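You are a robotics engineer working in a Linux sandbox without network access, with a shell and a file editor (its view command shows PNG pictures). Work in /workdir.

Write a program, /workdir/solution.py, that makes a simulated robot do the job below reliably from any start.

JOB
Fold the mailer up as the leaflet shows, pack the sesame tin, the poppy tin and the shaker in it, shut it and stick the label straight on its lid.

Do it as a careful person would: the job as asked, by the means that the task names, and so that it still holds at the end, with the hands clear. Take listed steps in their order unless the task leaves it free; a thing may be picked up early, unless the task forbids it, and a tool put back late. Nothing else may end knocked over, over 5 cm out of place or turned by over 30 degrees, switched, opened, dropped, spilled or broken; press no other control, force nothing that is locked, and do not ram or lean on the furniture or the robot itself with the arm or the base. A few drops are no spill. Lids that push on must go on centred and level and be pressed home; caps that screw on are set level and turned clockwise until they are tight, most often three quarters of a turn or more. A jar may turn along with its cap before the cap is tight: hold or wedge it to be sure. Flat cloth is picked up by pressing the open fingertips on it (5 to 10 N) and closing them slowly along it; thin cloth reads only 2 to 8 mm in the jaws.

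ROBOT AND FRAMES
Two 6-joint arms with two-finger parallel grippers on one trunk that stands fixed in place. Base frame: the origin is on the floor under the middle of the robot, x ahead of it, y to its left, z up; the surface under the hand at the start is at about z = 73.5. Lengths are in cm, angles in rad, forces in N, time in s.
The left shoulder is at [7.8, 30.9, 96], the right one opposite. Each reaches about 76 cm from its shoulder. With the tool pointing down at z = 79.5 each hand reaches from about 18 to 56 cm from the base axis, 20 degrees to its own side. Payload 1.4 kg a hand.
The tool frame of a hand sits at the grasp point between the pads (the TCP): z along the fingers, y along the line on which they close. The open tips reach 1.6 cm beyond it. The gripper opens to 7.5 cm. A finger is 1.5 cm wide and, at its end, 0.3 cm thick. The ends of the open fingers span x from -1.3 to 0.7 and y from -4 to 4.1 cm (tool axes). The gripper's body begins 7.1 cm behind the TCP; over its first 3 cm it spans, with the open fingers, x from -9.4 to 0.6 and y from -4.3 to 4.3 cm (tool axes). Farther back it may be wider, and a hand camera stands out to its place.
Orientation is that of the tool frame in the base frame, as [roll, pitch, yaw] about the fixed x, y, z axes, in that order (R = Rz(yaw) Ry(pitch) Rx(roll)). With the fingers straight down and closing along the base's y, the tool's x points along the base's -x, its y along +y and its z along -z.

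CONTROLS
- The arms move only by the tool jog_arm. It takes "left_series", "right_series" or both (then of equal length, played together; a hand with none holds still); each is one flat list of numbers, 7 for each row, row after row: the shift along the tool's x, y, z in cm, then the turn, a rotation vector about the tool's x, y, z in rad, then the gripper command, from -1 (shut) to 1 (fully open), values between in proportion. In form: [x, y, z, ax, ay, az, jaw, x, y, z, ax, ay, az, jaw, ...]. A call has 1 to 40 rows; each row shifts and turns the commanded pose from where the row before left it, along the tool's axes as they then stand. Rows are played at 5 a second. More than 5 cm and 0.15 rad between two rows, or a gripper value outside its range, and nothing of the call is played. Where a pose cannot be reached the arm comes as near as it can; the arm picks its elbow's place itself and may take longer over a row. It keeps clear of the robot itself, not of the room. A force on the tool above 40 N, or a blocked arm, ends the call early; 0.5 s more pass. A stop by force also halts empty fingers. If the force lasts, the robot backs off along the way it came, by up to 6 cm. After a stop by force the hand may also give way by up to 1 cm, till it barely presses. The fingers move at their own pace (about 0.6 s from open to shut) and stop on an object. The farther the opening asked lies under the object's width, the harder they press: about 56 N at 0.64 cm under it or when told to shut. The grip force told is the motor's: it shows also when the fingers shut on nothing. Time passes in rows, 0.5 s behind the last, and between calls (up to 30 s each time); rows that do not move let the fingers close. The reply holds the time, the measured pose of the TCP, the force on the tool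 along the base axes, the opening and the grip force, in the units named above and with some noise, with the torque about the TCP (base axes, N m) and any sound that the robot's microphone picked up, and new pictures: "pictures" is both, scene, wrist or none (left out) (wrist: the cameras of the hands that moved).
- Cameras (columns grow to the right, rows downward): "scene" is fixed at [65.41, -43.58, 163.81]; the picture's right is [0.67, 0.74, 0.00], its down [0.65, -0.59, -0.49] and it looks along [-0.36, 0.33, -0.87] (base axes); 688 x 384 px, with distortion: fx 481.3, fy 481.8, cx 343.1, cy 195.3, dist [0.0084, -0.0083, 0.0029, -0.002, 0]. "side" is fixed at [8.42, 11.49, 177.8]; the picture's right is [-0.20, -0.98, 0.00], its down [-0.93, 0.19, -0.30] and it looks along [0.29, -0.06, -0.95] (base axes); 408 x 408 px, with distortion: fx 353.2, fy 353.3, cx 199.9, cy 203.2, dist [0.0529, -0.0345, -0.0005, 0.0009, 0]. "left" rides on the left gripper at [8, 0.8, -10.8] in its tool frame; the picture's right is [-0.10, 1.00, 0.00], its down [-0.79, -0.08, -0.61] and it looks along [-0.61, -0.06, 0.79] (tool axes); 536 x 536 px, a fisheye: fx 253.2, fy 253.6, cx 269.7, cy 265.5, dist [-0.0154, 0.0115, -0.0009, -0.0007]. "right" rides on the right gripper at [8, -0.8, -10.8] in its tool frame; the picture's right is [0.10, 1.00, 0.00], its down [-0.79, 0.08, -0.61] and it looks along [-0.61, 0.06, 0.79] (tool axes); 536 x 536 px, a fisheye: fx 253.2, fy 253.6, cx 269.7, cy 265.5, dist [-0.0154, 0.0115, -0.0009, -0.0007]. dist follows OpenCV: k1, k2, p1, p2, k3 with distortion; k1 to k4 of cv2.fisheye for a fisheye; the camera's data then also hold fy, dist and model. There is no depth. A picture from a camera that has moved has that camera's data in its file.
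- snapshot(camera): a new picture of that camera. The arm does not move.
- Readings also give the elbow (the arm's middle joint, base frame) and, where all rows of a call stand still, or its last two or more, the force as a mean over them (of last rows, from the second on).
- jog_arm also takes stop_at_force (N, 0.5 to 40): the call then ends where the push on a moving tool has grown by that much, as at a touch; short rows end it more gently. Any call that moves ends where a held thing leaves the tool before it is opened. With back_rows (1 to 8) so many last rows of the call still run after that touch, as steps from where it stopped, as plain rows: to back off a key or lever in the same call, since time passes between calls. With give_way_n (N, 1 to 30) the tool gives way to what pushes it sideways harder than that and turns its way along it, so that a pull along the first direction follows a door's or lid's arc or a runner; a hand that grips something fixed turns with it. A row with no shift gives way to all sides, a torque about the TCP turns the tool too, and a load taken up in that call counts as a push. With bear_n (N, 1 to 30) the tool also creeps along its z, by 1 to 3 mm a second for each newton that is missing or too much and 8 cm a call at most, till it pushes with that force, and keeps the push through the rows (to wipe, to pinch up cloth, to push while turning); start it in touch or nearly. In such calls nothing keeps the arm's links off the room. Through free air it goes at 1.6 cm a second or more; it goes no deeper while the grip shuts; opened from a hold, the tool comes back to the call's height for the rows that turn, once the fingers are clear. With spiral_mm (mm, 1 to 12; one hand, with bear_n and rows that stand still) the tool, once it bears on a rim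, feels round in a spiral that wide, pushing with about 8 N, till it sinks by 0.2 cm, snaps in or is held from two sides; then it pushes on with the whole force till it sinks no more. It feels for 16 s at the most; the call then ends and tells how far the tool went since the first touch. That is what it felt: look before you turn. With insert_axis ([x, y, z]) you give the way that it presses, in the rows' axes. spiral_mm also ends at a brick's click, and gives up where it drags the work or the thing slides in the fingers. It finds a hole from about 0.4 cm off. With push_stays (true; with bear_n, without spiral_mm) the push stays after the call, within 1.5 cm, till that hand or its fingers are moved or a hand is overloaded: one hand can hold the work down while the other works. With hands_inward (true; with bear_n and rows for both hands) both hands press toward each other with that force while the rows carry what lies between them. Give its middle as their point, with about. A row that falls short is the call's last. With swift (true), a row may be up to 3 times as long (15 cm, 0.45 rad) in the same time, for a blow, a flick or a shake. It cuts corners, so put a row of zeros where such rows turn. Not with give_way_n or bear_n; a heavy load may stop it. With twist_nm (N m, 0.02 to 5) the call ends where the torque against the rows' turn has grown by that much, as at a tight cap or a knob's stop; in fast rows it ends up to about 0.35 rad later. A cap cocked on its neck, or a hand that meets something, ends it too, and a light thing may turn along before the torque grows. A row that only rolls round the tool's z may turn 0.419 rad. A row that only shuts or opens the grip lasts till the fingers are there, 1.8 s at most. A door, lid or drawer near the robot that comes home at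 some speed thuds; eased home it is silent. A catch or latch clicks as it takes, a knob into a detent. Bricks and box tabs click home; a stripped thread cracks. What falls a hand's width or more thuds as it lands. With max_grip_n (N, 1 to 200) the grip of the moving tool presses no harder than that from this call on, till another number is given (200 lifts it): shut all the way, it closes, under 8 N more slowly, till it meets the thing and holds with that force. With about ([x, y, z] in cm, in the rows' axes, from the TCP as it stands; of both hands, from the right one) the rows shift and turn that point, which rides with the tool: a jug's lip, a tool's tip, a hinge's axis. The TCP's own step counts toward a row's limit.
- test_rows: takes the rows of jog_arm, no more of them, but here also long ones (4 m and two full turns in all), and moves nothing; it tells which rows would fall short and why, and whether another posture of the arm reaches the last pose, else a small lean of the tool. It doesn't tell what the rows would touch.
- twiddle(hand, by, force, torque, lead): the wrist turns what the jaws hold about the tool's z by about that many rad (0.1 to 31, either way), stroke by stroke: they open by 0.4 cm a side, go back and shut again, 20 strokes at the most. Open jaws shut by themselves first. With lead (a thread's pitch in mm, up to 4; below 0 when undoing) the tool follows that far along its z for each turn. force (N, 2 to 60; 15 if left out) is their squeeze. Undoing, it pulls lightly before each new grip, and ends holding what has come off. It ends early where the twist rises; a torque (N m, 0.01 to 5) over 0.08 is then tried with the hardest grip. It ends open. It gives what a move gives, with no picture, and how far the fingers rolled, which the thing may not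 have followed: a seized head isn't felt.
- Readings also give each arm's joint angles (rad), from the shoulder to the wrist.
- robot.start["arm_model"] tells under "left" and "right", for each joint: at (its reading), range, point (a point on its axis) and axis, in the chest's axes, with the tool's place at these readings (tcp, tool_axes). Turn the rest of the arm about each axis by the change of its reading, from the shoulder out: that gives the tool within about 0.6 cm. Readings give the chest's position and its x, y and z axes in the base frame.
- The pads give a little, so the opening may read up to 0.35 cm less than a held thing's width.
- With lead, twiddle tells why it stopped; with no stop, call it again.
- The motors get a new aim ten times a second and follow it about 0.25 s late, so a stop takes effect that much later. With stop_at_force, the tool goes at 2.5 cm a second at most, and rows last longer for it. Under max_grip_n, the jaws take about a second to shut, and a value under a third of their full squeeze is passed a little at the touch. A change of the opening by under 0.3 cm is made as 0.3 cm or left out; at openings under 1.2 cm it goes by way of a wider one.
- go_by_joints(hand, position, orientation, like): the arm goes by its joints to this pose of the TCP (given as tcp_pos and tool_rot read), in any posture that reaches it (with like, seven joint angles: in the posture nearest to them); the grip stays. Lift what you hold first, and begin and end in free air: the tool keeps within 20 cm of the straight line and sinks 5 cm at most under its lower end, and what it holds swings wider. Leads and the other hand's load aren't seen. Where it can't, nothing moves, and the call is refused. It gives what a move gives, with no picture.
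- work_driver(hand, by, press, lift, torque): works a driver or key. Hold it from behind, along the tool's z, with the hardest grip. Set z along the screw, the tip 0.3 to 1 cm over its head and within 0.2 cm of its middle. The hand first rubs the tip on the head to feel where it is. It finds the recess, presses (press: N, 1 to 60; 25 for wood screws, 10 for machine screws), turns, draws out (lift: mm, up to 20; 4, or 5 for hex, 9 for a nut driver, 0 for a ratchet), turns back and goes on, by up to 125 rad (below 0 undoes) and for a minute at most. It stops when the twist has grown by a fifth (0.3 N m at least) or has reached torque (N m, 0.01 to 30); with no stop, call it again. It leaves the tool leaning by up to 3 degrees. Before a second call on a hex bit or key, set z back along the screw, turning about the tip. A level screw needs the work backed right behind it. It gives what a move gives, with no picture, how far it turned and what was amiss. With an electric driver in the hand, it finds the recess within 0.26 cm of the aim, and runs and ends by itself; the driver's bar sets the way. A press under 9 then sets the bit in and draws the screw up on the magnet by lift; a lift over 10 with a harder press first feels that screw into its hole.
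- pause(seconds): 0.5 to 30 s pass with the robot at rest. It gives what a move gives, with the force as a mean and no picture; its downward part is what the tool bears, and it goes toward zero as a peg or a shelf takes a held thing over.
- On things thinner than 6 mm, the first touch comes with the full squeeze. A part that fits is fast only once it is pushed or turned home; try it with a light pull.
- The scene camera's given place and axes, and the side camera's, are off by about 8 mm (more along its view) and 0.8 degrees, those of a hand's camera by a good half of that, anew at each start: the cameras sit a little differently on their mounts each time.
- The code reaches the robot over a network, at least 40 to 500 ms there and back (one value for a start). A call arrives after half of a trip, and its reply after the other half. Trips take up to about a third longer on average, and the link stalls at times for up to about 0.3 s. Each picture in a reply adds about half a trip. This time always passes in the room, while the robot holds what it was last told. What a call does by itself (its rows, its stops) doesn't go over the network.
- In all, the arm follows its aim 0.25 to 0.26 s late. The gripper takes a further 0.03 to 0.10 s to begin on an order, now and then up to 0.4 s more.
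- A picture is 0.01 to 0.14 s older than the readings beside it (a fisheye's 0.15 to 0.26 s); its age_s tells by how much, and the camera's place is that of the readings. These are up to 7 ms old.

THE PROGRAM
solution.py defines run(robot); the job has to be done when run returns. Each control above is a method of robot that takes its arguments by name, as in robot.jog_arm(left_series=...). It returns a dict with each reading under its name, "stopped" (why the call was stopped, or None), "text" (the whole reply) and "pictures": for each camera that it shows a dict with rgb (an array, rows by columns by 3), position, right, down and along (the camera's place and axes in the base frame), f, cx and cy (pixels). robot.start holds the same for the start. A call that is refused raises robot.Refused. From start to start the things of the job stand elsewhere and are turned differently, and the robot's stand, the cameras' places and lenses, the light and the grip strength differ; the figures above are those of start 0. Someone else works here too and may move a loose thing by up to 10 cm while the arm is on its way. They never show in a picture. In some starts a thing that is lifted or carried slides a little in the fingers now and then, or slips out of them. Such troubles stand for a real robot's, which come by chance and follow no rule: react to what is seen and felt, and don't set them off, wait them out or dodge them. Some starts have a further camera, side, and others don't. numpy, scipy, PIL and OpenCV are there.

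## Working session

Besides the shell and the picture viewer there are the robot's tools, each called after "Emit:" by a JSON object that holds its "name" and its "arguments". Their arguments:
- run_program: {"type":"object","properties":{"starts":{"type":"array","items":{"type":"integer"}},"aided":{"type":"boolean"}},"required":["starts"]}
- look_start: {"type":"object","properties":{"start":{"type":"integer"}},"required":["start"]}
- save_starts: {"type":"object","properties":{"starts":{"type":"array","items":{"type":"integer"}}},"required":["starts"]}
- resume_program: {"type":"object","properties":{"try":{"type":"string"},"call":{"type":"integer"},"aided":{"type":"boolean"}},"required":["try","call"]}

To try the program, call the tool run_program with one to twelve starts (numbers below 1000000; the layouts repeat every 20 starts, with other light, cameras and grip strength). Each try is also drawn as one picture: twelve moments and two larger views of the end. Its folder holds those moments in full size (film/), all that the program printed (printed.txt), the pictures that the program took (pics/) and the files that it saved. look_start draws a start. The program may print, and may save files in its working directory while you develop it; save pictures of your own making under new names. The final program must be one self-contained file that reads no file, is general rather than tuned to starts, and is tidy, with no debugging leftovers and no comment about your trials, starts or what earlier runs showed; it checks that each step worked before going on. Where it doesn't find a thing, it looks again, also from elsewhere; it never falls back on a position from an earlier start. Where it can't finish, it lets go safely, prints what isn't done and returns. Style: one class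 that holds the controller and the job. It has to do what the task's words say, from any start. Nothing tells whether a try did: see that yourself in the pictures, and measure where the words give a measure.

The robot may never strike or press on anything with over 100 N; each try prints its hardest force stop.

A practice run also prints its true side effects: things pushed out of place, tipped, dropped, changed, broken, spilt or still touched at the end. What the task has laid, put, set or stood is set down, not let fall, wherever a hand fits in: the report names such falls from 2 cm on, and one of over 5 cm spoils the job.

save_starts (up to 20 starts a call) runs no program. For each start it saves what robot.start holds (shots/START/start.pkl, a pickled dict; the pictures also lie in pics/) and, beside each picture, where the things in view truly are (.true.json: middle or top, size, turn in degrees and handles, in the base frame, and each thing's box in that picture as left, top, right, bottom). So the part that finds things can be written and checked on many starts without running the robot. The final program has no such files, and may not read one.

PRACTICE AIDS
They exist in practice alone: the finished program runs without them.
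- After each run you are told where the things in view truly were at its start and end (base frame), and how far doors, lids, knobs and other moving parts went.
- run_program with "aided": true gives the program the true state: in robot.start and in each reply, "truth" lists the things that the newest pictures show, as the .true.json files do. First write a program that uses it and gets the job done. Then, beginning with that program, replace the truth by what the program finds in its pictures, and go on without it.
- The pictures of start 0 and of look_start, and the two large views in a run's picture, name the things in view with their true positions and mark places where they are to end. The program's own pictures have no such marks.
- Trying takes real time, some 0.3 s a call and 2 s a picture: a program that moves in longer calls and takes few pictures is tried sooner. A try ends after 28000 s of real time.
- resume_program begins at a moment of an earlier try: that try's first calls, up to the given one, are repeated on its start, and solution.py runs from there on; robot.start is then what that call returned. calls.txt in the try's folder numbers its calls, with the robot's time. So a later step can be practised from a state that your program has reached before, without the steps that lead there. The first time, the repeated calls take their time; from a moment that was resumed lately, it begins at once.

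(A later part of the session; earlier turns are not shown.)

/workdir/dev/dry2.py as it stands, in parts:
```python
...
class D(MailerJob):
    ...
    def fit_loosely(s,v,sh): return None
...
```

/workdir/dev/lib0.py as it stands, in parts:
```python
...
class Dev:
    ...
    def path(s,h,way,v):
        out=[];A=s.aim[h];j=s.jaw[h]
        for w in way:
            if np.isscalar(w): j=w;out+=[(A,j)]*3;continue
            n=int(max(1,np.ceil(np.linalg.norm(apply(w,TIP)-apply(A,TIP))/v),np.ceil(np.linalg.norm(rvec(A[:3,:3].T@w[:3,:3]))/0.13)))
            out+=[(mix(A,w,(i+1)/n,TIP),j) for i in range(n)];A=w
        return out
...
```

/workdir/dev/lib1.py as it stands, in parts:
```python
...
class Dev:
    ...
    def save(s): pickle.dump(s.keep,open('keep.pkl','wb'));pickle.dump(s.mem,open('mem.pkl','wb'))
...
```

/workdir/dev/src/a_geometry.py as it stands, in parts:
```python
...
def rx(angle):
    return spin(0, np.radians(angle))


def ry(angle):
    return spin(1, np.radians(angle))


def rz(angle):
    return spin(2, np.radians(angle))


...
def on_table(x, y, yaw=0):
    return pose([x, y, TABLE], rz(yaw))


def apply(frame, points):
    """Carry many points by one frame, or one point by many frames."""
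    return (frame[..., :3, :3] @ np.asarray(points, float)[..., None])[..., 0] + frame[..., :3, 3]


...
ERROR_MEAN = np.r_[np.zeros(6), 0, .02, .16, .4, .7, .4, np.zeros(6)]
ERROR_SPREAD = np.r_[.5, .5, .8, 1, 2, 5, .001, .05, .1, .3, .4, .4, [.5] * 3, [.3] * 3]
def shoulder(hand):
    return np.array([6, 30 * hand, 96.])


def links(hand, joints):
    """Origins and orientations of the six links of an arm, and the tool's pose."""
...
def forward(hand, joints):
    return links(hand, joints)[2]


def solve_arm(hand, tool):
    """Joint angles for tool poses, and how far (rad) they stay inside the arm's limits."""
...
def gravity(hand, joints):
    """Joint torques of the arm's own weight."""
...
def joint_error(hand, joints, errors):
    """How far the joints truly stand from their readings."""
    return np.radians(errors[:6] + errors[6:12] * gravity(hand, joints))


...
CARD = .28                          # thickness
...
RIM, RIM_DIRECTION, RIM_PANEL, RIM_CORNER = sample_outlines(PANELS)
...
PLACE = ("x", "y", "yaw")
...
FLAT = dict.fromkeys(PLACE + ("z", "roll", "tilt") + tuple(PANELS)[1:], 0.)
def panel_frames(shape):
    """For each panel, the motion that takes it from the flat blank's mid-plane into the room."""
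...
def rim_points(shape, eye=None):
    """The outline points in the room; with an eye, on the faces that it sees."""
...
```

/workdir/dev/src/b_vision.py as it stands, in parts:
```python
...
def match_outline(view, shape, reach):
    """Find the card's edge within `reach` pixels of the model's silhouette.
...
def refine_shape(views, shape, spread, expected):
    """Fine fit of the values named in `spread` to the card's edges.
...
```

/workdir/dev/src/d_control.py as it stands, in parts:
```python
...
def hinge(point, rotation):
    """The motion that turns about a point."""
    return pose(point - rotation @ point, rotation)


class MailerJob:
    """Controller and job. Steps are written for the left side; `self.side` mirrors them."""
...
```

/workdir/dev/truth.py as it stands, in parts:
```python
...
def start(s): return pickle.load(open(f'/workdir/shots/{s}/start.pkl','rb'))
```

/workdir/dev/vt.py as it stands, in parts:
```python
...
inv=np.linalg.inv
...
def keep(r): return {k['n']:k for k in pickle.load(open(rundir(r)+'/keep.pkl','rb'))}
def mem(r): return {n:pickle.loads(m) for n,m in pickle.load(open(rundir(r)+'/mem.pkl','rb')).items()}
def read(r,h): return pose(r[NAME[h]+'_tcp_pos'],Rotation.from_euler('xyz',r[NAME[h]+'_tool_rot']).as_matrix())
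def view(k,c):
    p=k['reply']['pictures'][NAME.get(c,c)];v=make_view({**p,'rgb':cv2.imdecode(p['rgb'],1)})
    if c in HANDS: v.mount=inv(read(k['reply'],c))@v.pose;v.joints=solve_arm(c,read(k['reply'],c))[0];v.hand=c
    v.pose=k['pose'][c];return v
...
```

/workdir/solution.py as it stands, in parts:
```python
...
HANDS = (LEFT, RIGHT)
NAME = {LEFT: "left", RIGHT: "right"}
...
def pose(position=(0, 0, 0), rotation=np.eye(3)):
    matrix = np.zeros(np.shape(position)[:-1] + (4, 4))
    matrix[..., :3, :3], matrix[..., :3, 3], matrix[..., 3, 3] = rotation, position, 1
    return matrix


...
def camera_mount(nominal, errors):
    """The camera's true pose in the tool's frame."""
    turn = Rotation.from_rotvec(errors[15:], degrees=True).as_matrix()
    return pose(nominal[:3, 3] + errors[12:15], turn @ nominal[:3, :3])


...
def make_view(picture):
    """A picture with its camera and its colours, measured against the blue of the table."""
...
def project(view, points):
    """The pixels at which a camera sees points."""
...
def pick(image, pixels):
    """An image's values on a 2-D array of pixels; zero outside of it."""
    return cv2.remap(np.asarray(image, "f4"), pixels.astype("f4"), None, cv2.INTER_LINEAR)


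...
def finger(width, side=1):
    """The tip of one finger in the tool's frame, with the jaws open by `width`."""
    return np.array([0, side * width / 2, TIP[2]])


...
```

View /workdir/dev/v.png

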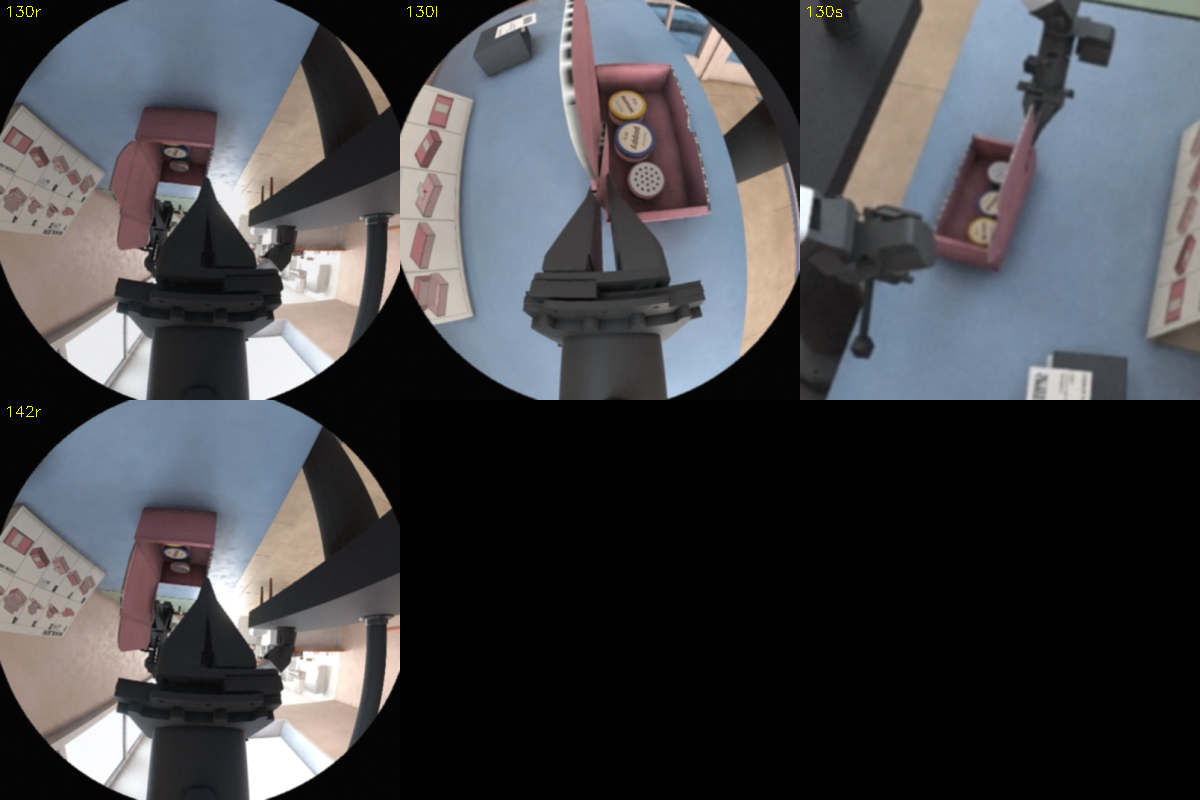

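```bash
cd /workdir/dev; cat t8.py | head -30; cat > t9.py <<'E'
import sys,glob,pickle,re;sys.path.insert(0,'..')
from solution import *
from solution import Dev
np.set_printoptions(precision=2,suppress=True,linewidth=200)
ims=[];D=[]
for d in sorted(glob.glob('../runs/06[12]*'),key=lambda d:int(re.search(r'start(\d+)',d)[1])):
    K=pickle.load(open(d+'/keep.pkl','rb'));M=pickle.load(open(d+'/mem.pkl','rb'));E=pickle.loads(M[sorted(M)[1]])['errors']
    for h in HANDS:
        P=[k['reply']['pictures'][NAME[h]] for k in K[1:10]];rgb=np.array([cv2.imdecode(p['rgb'],1) for p in P])
        r=K[5]['reply'];rd=pose(r[NAME[h]+'_tcp_pos'],Rotation.from_euler('xyz',r[NAME[h]+'_tool_rot']).as_matrix())
        v=make_view({**P[4],'rgb':rgb[4]});mount=np.linalg.solve(rd,v.pose)
        D.append(dict(s=d.split('start')[1],h=h,img=np.median(rgb,0).astype('u1'),mx=rgb.max(0),mount=mount,E=E[h],w=np.mean([k['reply'][NAME[h]+'_width'] for k in K[1:10]]),cam={k:getattr(v,k) for k in('dist','focal','fisheye','centre')}))
pickle.dump(D,open('tips.pkl','wb'))
for q in D[:2]+[q for q in D if q['s']=='15']:
    v=SimpleNamespace(**q['cam'],pose=camera_mount(q['mount'],q['E']));im=cv2.resize(q['img'][230:400,140:400],None,fx=2.4,fy=2.4,interpolation=cv2.INTER_CUBIC)
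    for s in(1,-1):
        p=project(v,finger(q['w'],s));cv2.circle(im,tuple(np.int32((p-[140,230]+.5)*2.4)),2,(255,255,0),-1)
    ims.append(im)
cv2.imwrite('v.png',np.vstack([np.hstack(ims[:2]),np.hstack(ims[2:])])[...,::-1])
E
python3 t9.py
```

```text
from vt import *
from multiprocessing import Pool
np.set_printoptions(precision=1)
def one(d):
    K=keep(d.split('/')[-1]);E={1:[],-1:[],'scene':[]};D=[]
    for n,k in K.items():
        if 'fit' in k and 'M' in k['fresh'] and k['tr']['M'][3]<1 and n<125 and (n>25 or n==11):
            e={}
            for c in E:
                f=refine_shape([view(k,c)],k['fit'],dict(x=2.5,y=2.5,yaw=8),k['fit'])
                if f.points>60 and f.share>.8: e[c]=np.array([f.shape[q] for q in PLACE])-k['tr']['M'][:3];E[c].append(e[c])
            if 1 in e and -1 in e: D.append(e[1]-e[-1])
    return ' '.join(map(str,[d.split('start')[-1],*[np.median(E[c],0) for c in E],'L-R rms',np.sqrt(np.mean(np.square(D),0)),'max',abs(np.array(D)).max(0)]))
if __name__=='__main__':
    for r in Pool(2).map(one,sorted(glob.glob(f'/workdir/runs/{sys.argv[1]}*'))): print(re.sub(r' +',' ',r).replace('[ ','[').replace(' ]',']'))
```

View /workdir/dev/v.png

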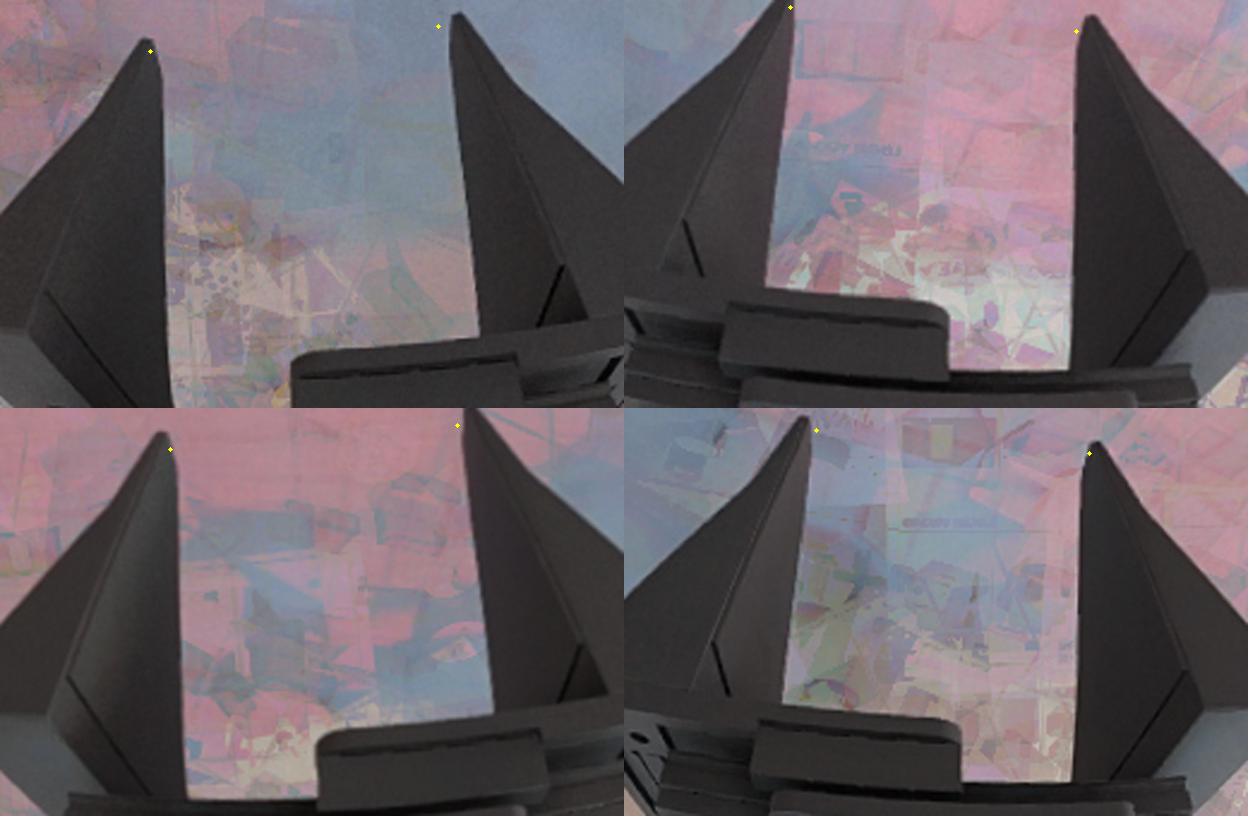

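```bash
cd /workdir/dev; cat > t10.py <<'E'
import sys,pickle;sys.path.insert(0,'..')
from solution import *
np.set_printoptions(precision=1,suppress=True,linewidth=200)
R=[];R0=[]
for q in pickle.load(open('tips.pkl','rb')):
    g=q['img'].max(2).astype('f4');out=[];out0=[]
    v=SimpleNamespace(**q['cam'],pose=camera_mount(q['mount'],q['E']));v0=SimpleNamespace(**q['cam'],pose=q['mount'])
    for s in(-1,1):
        p=project(v,finger(q['w'],s));gx,gy=np.meshgrid(np.arange(-16,16,.25),np.arange(-18,16,.25));G=np.stack([gx,gy],-1)+p
        a=pick(g,G);m=a<(np.percentile(a,5)+np.percentile(a,60))/2
        top=gy[m].min();sel=m&(gy<top+6);c=G[sel].mean(0);out+=list(c-p);out0+=list(c-project(v0,finger(q['w'],s)))
    f=lambda o:[(o[0]+o[2])/2,(o[1]+o[3])/2,o[2]-o[0],o[3]-o[1]]
    R.append(f(out));R0.append(f(out0))
    if q['h']<0: print(q['s'],np.array(R[-2]),np.array(R[-1]))
for A in(R,R0):
    A=np.array(A);print(A[::2].mean(0),A[1::2].mean(0),A[::2].std(0),A[1::2].std(0))
E
python3 t10.py
```

```text
0 [ 3.3 -2.1 11.  -0.4] [ 2.1 -3.7  9.4  1.2]
1 [-0.2 -3.7  9.6 -0.8] [-0.8 -4.1  9.6  1.6]
2 [ 0.1 -4.7 10.5 -1.7] [-0.1 -1.7 10.6  0.7]
4 [ 0.5 -2.6 10.3 -1.1] [ 1.4 -4.7  9.8  1.3]
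6 [ 0.2 -1.7 12.  -1.2] [ 1.8 -3.6 10.3  1.4]
7 [ 1.9 -2.5 11.4  0.8] [ 0.2 -4.6  8.9  0.5]
9 [ 0.6 -3.6 11.  -0.5] [-2.5 -4.4 11.5  1. ]
10 [ 3.2 -2.4  9.8 -0.5] [ 2.9 -1.5 10.4  1.6]
11 [ 0.3 -0.2 11.  -1.2] [ 1.5 -3.7 10.7  1.8]
13 [ 0.6 -1.4 10.7 -1.1] [-1.1 -2.  10.4  1.3]
14 [-0.8 -6.4 11.6 -1.6] [-0.3 -4.7  9.   1.3]
15 [ 1.1 -4.6 10.8 -1.5] [-1.4 -2.2  9.5  0.8]
16 [ 1.1 -1.9 10.5 -1.5] [-1.7 -3.8 10.   2. ]
17 [-1.7 -3.5 10.4 -1.3] [-2.1 -4.2  8.7  0.8]
18 [ 0.6 -4.4  9.4 -2.3] [ 1.1 -3.3  9.4  1.4]
19 [-2.  -4.   9.  -1.3] [-0.1 -2.6  9.9  1.5]
[ 0.6 -3.1 10.6 -1.1] [ 0.  -3.4  9.9  1.3] [1.4 1.5 0.8 0.7] [1.6 1.1 0.7 0.4]
[-0.8 -4.1 11.3 -1.1] [-0.7 -6.  11.   1.3] [6.3 4.9 4.1 0.8] [4.9 3.4 2.8 0.4]
```

```bash
cd /workdir/dev; cat > t11.py <<'E'
from vt import *
np.set_printoptions(precision=1)
for a in sys.argv[1:]:
    r,s,*ns=a.split(':');K=keep(f'{r}_start{s}')
    for n in ns:
        k=K[int(n)];o=[]
        for c in(1,-1,'scene'):
            f=refine_shape([view(k,c)],k['fit'],dict(x=2.5,y=2.5,yaw=8,z=1),k['fit']);o+=[c,f.points,np.array([f.shape[q]-k['fit'][q] for q in('x','y','z','yaw')])]
        print(s,n,*o)
E
python3 t11.py 062:15:89:130:142:151 062:4:112 062:9:119 062:17:111 062:2:85
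```

```text
15 89 1 86 [ 0.  -0.3  0.3  0.3] -1 159 [ 0.1  0.1 -0.7  0.6] scene 142 [-0.   0.4 -0.2  0.2]
15 130 1 86 [-0.2 -0.6 -0.3 -0.2] -1 113 [ 0.5  0.3 -0.2 -1.1] scene 192 [-0.   0.1  0.   1.2]
15 142 1 88 [-0.  -0.   0.1 -0.2] -1 92 [ 0.5  0.7 -0.1 -2.3] scene 169 [-0.1  0.6 -0.  -0.2]
15 151 1 71 [-0.1 -0.3 -0.1 -0.1] -1 97 [ 0.4  0.4 -0.2 -1.4] scene 189 [-0.   0.3 -0.2  0.5]
4 112 1 74 [-0.1 -0.4 -0.3  0.5] -1 108 [ 0.4  0.5 -0.3 -1.6] scene 150 [-0.1  0.1  0.1  0.4]
9 119 1 78 [-0.2 -0.7 -0.4  0.2] -1 134 [ 0.5  0.3 -0.2 -1.4] scene 139 [-0.1  0.3 -0.   1. ]
17 111 1 86 [ 0.  -1.  -0.4  0.1] -1 110 [ 0.2  0.3 -0.1 -0.6] scene 192 [-0.  -0.2 -0.2  0.9]
2 85 1 67 [-0.   0.3  0.1  0.6] -1 130 [ 0.  -0.  -0.1  0.1] scene 166 [-0.4 -0.1 -0.1  1.6]
```

```bash
cd /workdir/dev; cat vt.py | head -30; nproc; cat > t12.py <<'E'
from vt import *
from multiprocessing import Pool
def one(d):
    K=pickle.load(open(d+'/keep.pkl','rb'));tr=[k['tr']['M'] for k in K[:10] if 'M' in k['tr']][-1];shape={**FLAT,'x':tr[0],'y':tr[1],'yaw':tr[2]};shots=[]
    for k in K[1:10]:
        r=k['reply']
        for h in HANDS:
            p=r['pictures'][NAME[h]];v=make_view({**p,'rgb':cv2.imdecode(p['rgb'],1)})
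            rd=pose(r[NAME[h]+'_tcp_pos'],Rotation.from_euler('xyz',r[NAME[h]+'_tool_rot']).as_matrix());mount=np.linalg.solve(rd,v.pose);v.pose=k['pose'][h]
            seen=MailerJob.fit_loosely(None,v,shape);j=solve_arm(h,rd)[0]
            if seen:
                index=match_outline(v,seen,3)[0];n=len(index);index=index[np.linspace(0,n-1,16).astype(int)]
                cam=panel_frames(shape)[0]@np.linalg.solve(panel_frames(seen)[0],v.pose)
                shots.append(SimpleNamespace(i=k['n'],n=n,hand=h,joints=j,cmd=solve_arm(h,k['cmd'][h])[0],load=gravity(h,j),mount=mount,cam=cam,points=RIM[index]+CARD*Z,pixels=project(v,rim_points(seen,v.pose[:3,3])[index]),view=SimpleNamespace(**{q:getattr(v,q) for q in('dist','focal','fisheye','centre','pose')})))
    p=K[9]['reply']['pictures']['scene'];v=make_view({**p,'rgb':cv2.imdecode(p['rgb'],1)});sc=MailerJob.fit_loosely(None,v,shape)
    return dict(s=d.split('start')[1],tr=tr,shots=shots,scene=sc)
if __name__=='__main__':
    D=Pool(2).map(one,sorted(glob.glob('../runs/'+sys.argv[1]+'*'),key=lambda d:int(re.search(r'start(\d+)',d)[1])));pickle.dump(D,open('cal.pkl','wb'))
    for q in D: print(q['s'],len(q['shots']),q['tr'],np.round([q['scene'][k] for k in PLACE]-np.array(q['tr'][:3]),1))
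E
OMP_NUM_THREADS=1 python3 t12.py '06[12]'
```

```text
"""offline helpers"""
import pickle,glob,time,sys,os
exec(''.join(open(f).read() for f in sorted(glob.glob('/workdir/dev/src/*.py')))+open('/workdir/dev/harness.py').read())
np.set_printoptions(precision=2,suppress=True,linewidth=200)
inv=np.linalg.inv
def rundir(r): return sorted(glob.glob(f'/workdir/runs/{r}') or glob.glob(f'/workdir/runs/{r}*'))[0] if ':' not in r else '/workdir/runs/%s_start%s'%tuple(r.split(':'))
def keep(r): return {k['n']:k for k in pickle.load(open(rundir(r)+'/keep.pkl','rb'))}
def mem(r): return {n:pickle.loads(m) for n,m in pickle.load(open(rundir(r)+'/mem.pkl','rb')).items()}
def read(r,h): return pose(r[NAME[h]+'_tcp_pos'],Rotation.from_euler('xyz',r[NAME[h]+'_tool_rot']).as_matrix())
def view(k,c):
    p=k['reply']['pictures'][NAME.get(c,c)];v=make_view({**p,'rgb':cv2.imdecode(p['rgb'],1)})
    if c in HANDS: v.mount=inv(read(k['reply'],c))@v.pose;v.joints=solve_arm(c,read(k['reply'],c))[0];v.hand=c
    v.pose=k['pose'][c];return v
def draw(v,shape=None,S=400,cls=False,c=None):
    im=np.ascontiguousarray(v.rgb.clip(0,255).astype('u1')[...,::-1]) if not cls else cv2.cvtColor((v.card*100+128).astype('u1'),cv2.COLOR_GRAY2BGR)
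    o=np.zeros(2);n=536
    if not v.fisheye: n=260;o=np.clip(project(v,np.array([*(c if c is not None else [shape['x']+3,shape['y']]),78])).astype(int)-130,0,[688-n,384-n]);im=im[o[1]:o[1]+n,o[0]:o[0]+n]
    im=cv2.resize(im,(S,S),interpolation=cv2.INTER_AREA if S<n else cv2.INTER_CUBIC);f=lambda p:np.rint(((p-o+.5)*S/n-.5)*16).astype('i4')
    if shape:
        px=project(v,rim_points(shape,v.pose[:3,3]));cv2.polylines(im,np.split(f(px),RIM_STARTS),True,(0,255,255),1,cv2.LINE_AA,4)
        i,nn,off,_=match_outline(v,shape,3)
        for p in f(px[i]+nn*off[:,None]): cv2.circle(im,tuple(map(int,p)),24,(0,200,0),-1,cv2.LINE_AA,4)
    return im
def sheet(ims,n=3,f='/workdir/dev/v.png'):
    ims=list(ims);n=min(n,len(ims));ims+=[ims[0]*0]*(-len(ims)%n);cv2.imwrite(f,np.vstack([np.hstack(ims[i:i+n]) for i in range(0,len(ims),n)]))
if __name__=='__main__':
    # vt.py run[:start] 12l 12R 14s ... (capital = with model)
    ims=[]
    for a in sys.argv[1:]:
        if a[-1].isdigit(): K=keep(a);continue
2
0 18 (27.8, -11.0, -12.0, 0) [-0.3  2.3  0.2]
1 18 (25.5, 11.0, 0.0, 0) [-0.5  0.  -0.3]
2 18 (41.1, -12.2, 29.0, 0) [ 0.4 -0.1  0.2]
4 18 (26.8, 7.2, 0.0, 0) [-0.6  0.6 -0.7]
6 18 (22.5, 0.3, 3.0, 0) [ 0.9 -1.1 -0.6]
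7 18 (28.1, -4.4, -24.0, 0) [ 0.2 -3.5  0.3]
9 18 (29.0, -1.5, -37.0, 0) [-0.6  0.6  0.5]
10 18 (35.1, -11.0, 14.0, 0) [ 0.4 -3.1 -0.2]
11 18 (24.5, 4.5, 10.0, 0) [-0.   0.3  0.3]
13 18 (30.4, 0.3, -22.0, 0) [ 0.3 -0.9 -0.5]
14 18 (24.1, 1.3, -12.0, 0) [-1.3  0.8  0.2]
15 16 (35.4, 6.1, -12.0, 0) [-2.5 -0.9  0.2]
16 18 (28.3, -1.7, 1.0, 0) [-0.   0.4  0.1]
17 17 (35.2, 12.8, 11.0, 0) [0.5 1.7 0.6]
18 18 (31.3, -11.3, 5.0, 0) [ 0.4  0.5 -0.5]
19 18 (37.5, 8.9, 14.0, 0) [0.3 0.5 0.3]
```

```bash
cd /workdir/dev; cat > t13.py <<'E'
from vt import *
D=pickle.load(open('cal.pkl','rb'))
def fit(shots,place,spread=ERROR_SPREAD,w=.5):
    B=on_table(*place)
    def res(x):
        e=ERROR_MEAN+spread*x;o=[]
        for s in shots:
            s.view.pose=forward(s.hand,s.joints+np.radians(e[:6]+e[6:12]*s.load))@camera_mount(s.mount,e);o.append((project(s.view,apply(B,s.points))-s.pixels).ravel())
        return np.array(o)
    x=least_squares(lambda x:np.r_[w*res(x).ravel(),x],np.zeros(18),method='lm').x;return ERROR_MEAN+spread*x,res(x).std(1)
A=[];R={}
for q in D:
    for h in HANDS:
        S=[s for s in q['shots'] if s.hand==h];yaw=q['tr'][2]+np.clip(.4*(q['scene']['yaw']-q['tr'][2]),-.5,.5);e,r=fit(S,(*q['tr'][:2],yaw));A.append(np.r_[e,np.median(r)])
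        if q['s'] in('15','14','9'): print(q['s'],h,e.round(1),r.round(1))
        for s in S:
            j=solve_arm(h,on_table(*q['tr'][:2],yaw)@inv(on_table(*q['tr'][:3]))@s.cam@inv(camera_mount(s.mount,e)))[0];R.setdefault(s.i,[]).append(np.r_[np.degrees(j-s.joints)-e[:6]-e[6:12]*s.load,s.load,np.degrees(s.cmd-s.joints),np.degrees(s.joints)])
print(np.mean(A,0));print(np.std(A,0))
for i in sorted(R): a=np.array(R[i]);print(i,np.median(a,0)[:6],(1.48*np.median(abs(a-np.median(a,0)),0))[:6],a.mean(0)[6:12].round(1),a.mean(0)[12:18].round(1),a.mean(0)[18:].round())
E
OMP_NUM_THREADS=1 python3 t13.py
```

```text
9 1 [-0.7  0.1 -0.6  0.4 -1.  -1.8  0.   0.   0.1  0.7  0.3  0.4 -0.3 -0.   0.1 -0.   0.3  0. ] [0.5 0.7 0.6 1.  0.7 0.4 0.8 0.8 0.5]
9 -1 [-0.  -2.3  1.4 -3.3 -1.6  2.2  0.   0.1  0.1 -0.2  0.1  0.4 -0.3  0.  -0.  -0.1 -0.  -0. ] [1.6 1.2 1.1 0.9 1.3 1.  0.9 0.9 0.8]
14 1 [-0.8  1.7 -2.3  3.1 -0.9 -8.   0.  -0.1  0.   1.3 -0.6  0.4 -0.3  0.8  0.8 -0.   0.4 -0. ] [1.6 1.6 2.6 2.1 2.5 1.5 1.3 1.6 1.3]
14 -1 [-0.1 -0.3 -0.1  1.1  1.7  6.2  0.  -0.   0.   0.7 -0.2  0.4  0.   0.  -0.1  0.   0.6  0. ] [1.7 1.3 1.  1.3 0.4 0.6 1.1 1.3 0.7]
15 1 [ 0.6  0.5 -1.5  1.6  2.5 -0.5  0.  -0.   0.1  1.   0.4  0.4 -0.4 -0.1  0.6 -0.1  0.3  0. ] [0.6 0.5 1.2 0.9 1.1 0.7 0.9 0.4 1. ]
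15 -1 [ 0.4 -2.1  2.8 -4.9 -0.7  1.4  0.   0.  -0.  -0.5  0.   0.4 -0.1 -0.5 -0.5  0.2 -0.1  0. ] [2.2 1.9 1.4 3.2 1.1 1.9 0.9]
[-0.   -0.27 -0.17 -0.02  0.49  0.    0.    0.    0.04  0.5   0.18  0.4  -0.23  0.07  0.03  0.02  0.29 -0.    0.95]
[0.63 0.78 0.9  1.5  1.22 3.13 0.   0.04 0.03 0.34 0.32 0.   0.34 0.34 0.35 0.26 0.21 0.03 0.34]
2 [ 0.11 -0.18  0.37 -0.5   0.37  0.37] [0.48 1.76 2.18 1.89 0.25 0.59] [ 0.   9.   4.  -0.4  0.1  0. ] [ 0.1  0.4 -0.3  0.4 -0.3  0.1] [24. 42. 78. 79. 81. 23.]
3 [ 0.51 -1.7   1.09 -0.51  0.54  0.32] [0.59 2.25 2.01 1.09 0.93 0.47] [0.  6.6 4.5 0.5 0.3 0. ] [-0.1 -0.4  0.2 -0.4 -0.3  0. ] [ 11.  16. 116.  33.  57.  16.]
4 [ 0.17  0.53 -1.42  1.45  0.29  0.13] [0.48 0.72 2.27 2.97 0.85 0.82] [ 0.   6.4  5.1  1.  -0.1 -0. ] [ 0.2  0.2 -0.  -0.3  0.3  0. ] [ 27.  10. 117.  23. 104.  23.]
5 [ 0.26 -0.87 -0.32  0.56  0.16 -0.01] [0.3  2.32 2.85 2.02 0.56 0.31] [ 0.   8.1  4.2  0.1  0.3 -0. ] [-0.1  0.2  0.3 -0.2 -0.2  0.3] [ 5. 32. 98. 53. 60. 84.]
6 [-0.13  1.15 -1.79  1.47  0.01 -0.03] [0.34 1.31 2.62 2.39 0.45 0.37] [ 0.   8.7  5.   0.5 -0.  -0. ] [ 0.1 -0.5  0.4 -0.4  0.3 -0.2] [ 7. 30. 85. 52. 91.  7.]
7 [ 0.09 -0.37  0.31 -0.14 -0.07  0.08] [0.43 0.81 1.09 0.65 0.56 0.51] [ 0.   6.9  4.6  0.2 -0.1 -0. ] [ 0.2 -0.3  0.3  0.2  0.3 -0.1] [ 20.  18. 102.  59. 105.   0.]
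8 [ 0.03 -1.06  1.2  -0.7   0.32  0.  ] [0.75 1.52 1.79 1.14 0.76 0.75] [ 0.   8.2  4.6  0.2 -0.  -0. ] [ 0.1  0.3 -0.1  0.4 -0.4 -0.2] [ 33.  29.  90.  60.  90. -57.]
9 [-0.07 -1.72  0.94 -0.41  0.1  -0.47] [0.85 1.96 1.6  1.08 1.2  0.73] [0.  6.2 4.6 0.5 0.3 0. ] [-0.2 -0.3  0.3 -0.2 -0.3 -0.3] [ 20.  12. 117.  37.  60. -66.]
10 [ 0.55 -0.62  0.35 -0.13  0.32  0.33] [0.45 2.18 1.88 0.89 0.38 0.47] [0.  6.7 4.6 0.2 0.  0. ] [-0.1  0.2 -0.2  0.4  0.3  0.2] [ 17.  17. 103.  60.  90.  17.]
```

```bash
cd /workdir/dev; cat > t14.py <<'E'
from vt import *
from multiprocessing import Pool
D=pickle.load(open('cal.pkl','rb'))
def fwd(h,j,g):
    o,t,tool=links(h,j)
    T=tool.copy();T[:3,3]+=t[1]@(Z*g[6])+t[2]@(X*g[7])
    if g[5]: T=hinge(o[2],t[1]@rz(g[5])@t[1].T)@T
    return pose(g[:3])@hinge(shoulder(h),rx(g[3])@ry(g[4]))@T
def fit(q,gs,sp=ERROR_SPREAD,w=.5):
    gs=np.array(gs,float);on=gs>0;n=18+on.sum()
    def un(x):
        o={}
        for h,p in zip(HANDS,np.split(x[1:],2)): g=np.zeros(9);g[on]=p[18:]*gs[on];o[h]=ERROR_MEAN+sp*p[:18],g
        return o
    def res(x):
        B=on_table(*q['tr'][:2],q['tr'][2]+.3*x[0]);U=un(x);o=[]
        for s in q['shots']:
            e,g=U[s.hand];s.view.pose=fwd(s.hand,s.joints+np.radians(e[:6]+e[6:12]*s.load),g)@camera_mount(s.mount,e);o.append(((project(s.view,apply(B,s.points))-s.view.centre)*(1+g[8]/100)+s.view.centre-s.pixels).ravel())
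        return np.array(o)
    f=least_squares(lambda x:np.r_[w*res(x).ravel(),x],np.zeros(1+2*n),method='lm',xtol=1e-4);return 2*f.cost,un(f.x)
V={'none':([0]*9,),'wide':([0]*9,ERROR_SPREAD*np.r_[4,4,4,4,1,1,1,3,3,3,3,1,np.ones(6)]),'shift':([1,1,1,0,0,0,0,0,0],),'tilt':([0,0,0,1,1,0,0,0,0],),'roll':([0]*5+[2,0,0,0],),'len':([0]*6+[1,1,0],),'f':([0]*8+[1],)}
def one(q): return q['s'],{k:fit(q,*v) for k,v in V.items()}
if __name__=='__main__':
    for s,r in Pool(2).map(one,[q for q in D if q['s'] in('15','14','9','2','7','17')]):
        b=min(r,key=lambda k:r[k][0]);print(s,{k:round(v[0]) for k,v in r.items()},b,*[(r[b][1][h][0][:11].round(1),r[b][1][h][1].round(1)) for h in HANDS])
E
OMP_NUM_THREADS=1 python3 t14.py | sed -e 's/array//g' -e 's/  */ /g'
```

```text
2 {'none': 152, 'wide': 127, 'shift': 131, 'tilt': 142, 'roll': 147, 'len': 135, 'f': 149} wide (([-0.8, -1.5, 1.3, -0.9, -1.4, -1.6, 0. , 0.1, 0. , 0.5, 0.3]), ([0., 0., 0., 0., 0., 0., 0., 0., 0.])) (([ 1.4, -0.9, 0.8, -1. , 2.2, -3.6, 0. , 0.1, -0.2, 0.6, 0.4]), ([0., 0., 0., 0., 0., 0., 0., 0., 0.]))
7 {'none': 344, 'wide': 289, 'shift': 264, 'tilt': 308, 'roll': 340, 'len': 314, 'f': 343} shift (([ 0.9, 0.2, -0.6, -2.8, 2.9, -1.2, 0. , 0.1, -0. , 0.4, 0.5]), ([-1.2, -0.5, 0.4, 0. , 0. , 0. , 0. , 0. , 0. ])) (([-0.2, -0. , 0.1, -1.7, -0.8, -2.8, 0. , 0. , 0. , 0.4, 0.6]), ([-0.3, -0. , 0.5, 0. , 0. , 0. , 0. , 0. , 0. ]))
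9 {'none': 208, 'wide': 135, 'shift': 102, 'tilt': 196, 'roll': 202, 'len': 156, 'f': 208} shift (([-0.4, -0.3, 0.5, -0.4, -1.3, -1.8, 0. , 0. , 0.2, 0.5, 0.7]), ([0.7, 0.1, 0.5, 0. , 0. , 0. , 0. , 0. , 0. ])) (([-0.1, -0.4, -0.9, -3.2, -1.6, 2.4, 0. , 0. , 0. , 0.5, 0.4]), ([-1.3, -0.4, 0.2, 0. , 0. , 0. , 0. , 0. , 0. ]))
14 {'none': 489, 'wide': 387, 'shift': 195, 'tilt': 341, 'roll': 488, 'len': 431, 'f': 482} shift (([-0.1, -0.3, 0.5, 2. , -1.7, -7.7, 0. , 0. , 0.3, 0.6, 0.4]), ([2.1, 0.1, 0.6, 0. , 0. , 0. , 0. , 0. , 0. ])) (([ 0. , -0.5, 1.4, -0.5, 1.3, 6.3, 0. , 0. , 0.2, 0.4, 0.6]), ([ 0.9, -0. , 1. , 0. , 0. , 0. , 0. , 0. , 0. ]))
15 {'none': 420, 'wide': 268, 'shift': 207, 'tilt': 395, 'roll': 419, 'len': 371, 'f': 420} shift (([ 0.5, -0.6, 0.8, 0.5, 2.6, -0.8, 0. , 0. , 0.2, 0.5, 0.5]), ([ 1. , -0.4, 0.5, 0. , 0. , 0. , 0. , 0. , 0. ])) (([ 0.7, 0.1, -0.3, -5.3, -0.8, 1.9, 0. , -0. , -0. , 0.3, 0.7]), ([-1.7, -1. , 0.1, 0. , 0. , 0. , 0. , 0. , 0. ]))
17 {'none': 130, 'wide': 102, 'shift': 68, 'tilt': 104, 'roll': 129, 'len': 107, 'f': 130} shift (([ 0.6, -0.3, 0.4, 0.3, 1. , -3.9, 0. , 0. , 0.1, 0.5, 0.6]), ([ 0.8, -0. , 0.4, 0. , 0. , 0. , 0. , 0. , 0. ])) (([-0.3, -0.3, 0.4, 0.2, -1. , -1.3, 0. , 0. , 0.2, 0.5, 0.5]), ([ 0.7, -0. , 0.6, 0. , 0. , 0. , 0. , 0. , 0. ]))
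```

```bash
cd /workdir/dev; cat > t15.py <<'E'
from t14 import *
def one(q):
    c,U=fit(q,[2,2,2,0,0,0,0,0,0]);st=pickle.load(open(f"../shots/{q['s']}/start.pkl",'rb'));o=[]
    for h in HANDS:
        e,g=U[h];T=read(st,h);j=solve_arm(h,T)[0];d=(fwd(h,j+joint_error(h,j,e),g)-T)[:3,3];o.append(np.r_[e,g[:3],d,T[:3,3],c])
    return o
if __name__=='__main__':
    A=np.array(Pool(2).map(one,D));np.save('A.npy',A)
    for q,a in zip(D,A): print(q['s'],round(a[0,-1]),a[0,18:21].round(1),a[0,21:24].round(1),a[1,18:21].round(1),a[1,21:24].round(1))
    for i in(0,1): print(A[:,i].mean(0),A[:,i].std(0),sep='\n')
E
OMP_NUM_THREADS=1 python3 t15.py | sed -e 's/  */ /g'
```

```text
0 93 [ 0.3 -0.1 0.4] [0.2 0.1 0.1] [ 0.3 -0.3 0.6] [ 0.3 -0.2 0.2]
1 124 [ 0.3 -0.1 0.6] [0.4 0.1 0.2] [ 0.9 -0.1 0.8] [ 0.5 -0.6 0.1]
2 130 [0.4 0.4 0.5] [0.6 0.3 0. ] [-0.4 0.7 0.4] [0.4 0.3 0.2]
4 98 [-0. -0.1 0.5] [0.1 0.2 0.2] [ 0.8 -0.1 0.5] [ 0.4 -0.6 0.1]
6 101 [0.2 0.2 0.4] [ 0.4 -0. 0.2] [ 0.6 -0.6 0.6] [ 0.2 -0.5 0.3]
7 262 [-1.2 -0.6 0.5] [ 0.3 -0.6 0.2] [-0.3 -0. 0.5] [0.2 0.1 0.2]
9 99 [0.8 0.1 0.6] [0.4 0.2 0.1] [-1.4 -0.4 0.2] [-0.2 1. 0.5]
10 165 [0.8 0.1 0.5] [ 0.5 -0. 0.1] [-0.4 -0.4 0.5] [0.2 0.1 0.2]
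11 226 [-0.3 0. 0.5] [0.3 0.2 0. ] [ 2. -0.4 0.6] [ 0.7 -1.3 -0. ]
13 61 [0.9 0.2 0.5] [0.1 0.3 0.1] [ 0.7 -0.3 0.7] [ 0.1 -0.3 0.2]
14 190 [2.2 0.1 0.7] [0.5 0.5 0.2] [ 0.9 -0. 1.1] [ 0.5 -0.4 0.3]
15 203 [ 1. -0.4 0.5] [0.2 0.4 0.1] [-1.7 -1.1 0.1] [-0.5 1.2 0.1]
16 158 [1. 0.4 0.6] [ 0.4 0.1 -0. ] [ 0.3 -0.1 0.7] [ 0.3 -0. 0.4]
17 67 [ 0.8 -0. 0.4] [0.3 0.4 0.1] [ 0.7 -0. 0.6] [ 0.2 -0.5 0.3]
18 141 [ 0.8 -0. 0.6] [0.3 0.3 0. ] [0.2 0. 0.5] [ 0.4 -0.1 0.2]
19 114 [1.3 0.4 0.5] [0.2 0.3 0.1] [0.1 0.3 0.5] [ 0. -0. 0.3]
[ 0.21 -0.33 0.55 -0.63 0.51 -0.53 0. 0.03 0.14 0.43 0.63 0.4 -0.11 0.06 0.13 0.04 0.13 -0. 0.58 0.04 0.52 0.31 0.16 0.12 32.59 29.68 97.13 139.64]
[ 0.39 0.28 0.44 1.12 1.52 3.25 0. 0.01 0.08 0.08 0.11 0. 0.43 0.35 0.36 0.25 0.22 0.03 0.73 0.27 0.07 0.14 0.23 0.07 3.95 10.39 2.32 55.59]
[ 0.11 -0.29 0.38 -1.13 0.04 0.68 0. 0.02 0.12 0.4 0.58 0.4 -0.22 0.08 0.14 -0.01 0.17 -0. 0.21 -0.18 0.56 0.22 -0.13 0.23 29.54 -10.28 96.7 139.64]
[ 0.3 0.19 0.58 1.49 1.12 3.06 0. 0.02 0.08 0.07 0.11 0. 0.28 0.31 0.24 0.25 0.13 0.02 0.88 0.37 0.22 0.28 0.6 0.11 3.77 10.19 2.6 55.59]
```

```bash
cd /workdir/dev; cat > t16.py <<'E'
from t14 import *
A=np.load('A.npy')
def err(x,load=1):
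    return np.array([((fwd(h,x+np.radians(a[:6]+load*a[6:12]*gravity(h,x)),np.r_[a[18:21],np.zeros(6)])-forward(h,x))[:3,3])*[1,h,1] for r in A for h,a in zip(HANDS,r)])
x0=np.array([0,.2,1.6,1.3,1.57,0])
for ld in (0,1):
    f=least_squares(lambda x:np.r_[(err(x,ld)-err(x,ld).mean(0)).ravel(),.1*(x-x0)],x0);print(f.x,forward(1,f.x).round(2),err(f.x,ld).mean(0),err(f.x,ld).std(0),sep='\n')
E
OMP_NUM_THREADS=1 python3 t16.py | sed -e 's/  */ /g'
```

```text
[0.04 0.2 2.16 0.6 1.65 0.25]
[[-0.96 -0.22 0.18 34.84]
 [-0.21 0.98 0.07 29.07]
 [-0.19 0.03 -0.98 84.19]
 [ 0. 0. 0. 1. ]]
[0.53 0.1 0.53]
[0.17 0.12 0.11]
[0.02 0.4 1.34 1.42 1.59 0.17]
[[-0.99 -0.15 -0.01 38.84]
 [-0.15 0.99 0.02 28.96]
 [ 0.01 0.02 -1. 98.11]
 [ 0. 0. 0. 1. ]]
[0.32 0.09 0.18]
[0.14 0.12 0.1 ]
```

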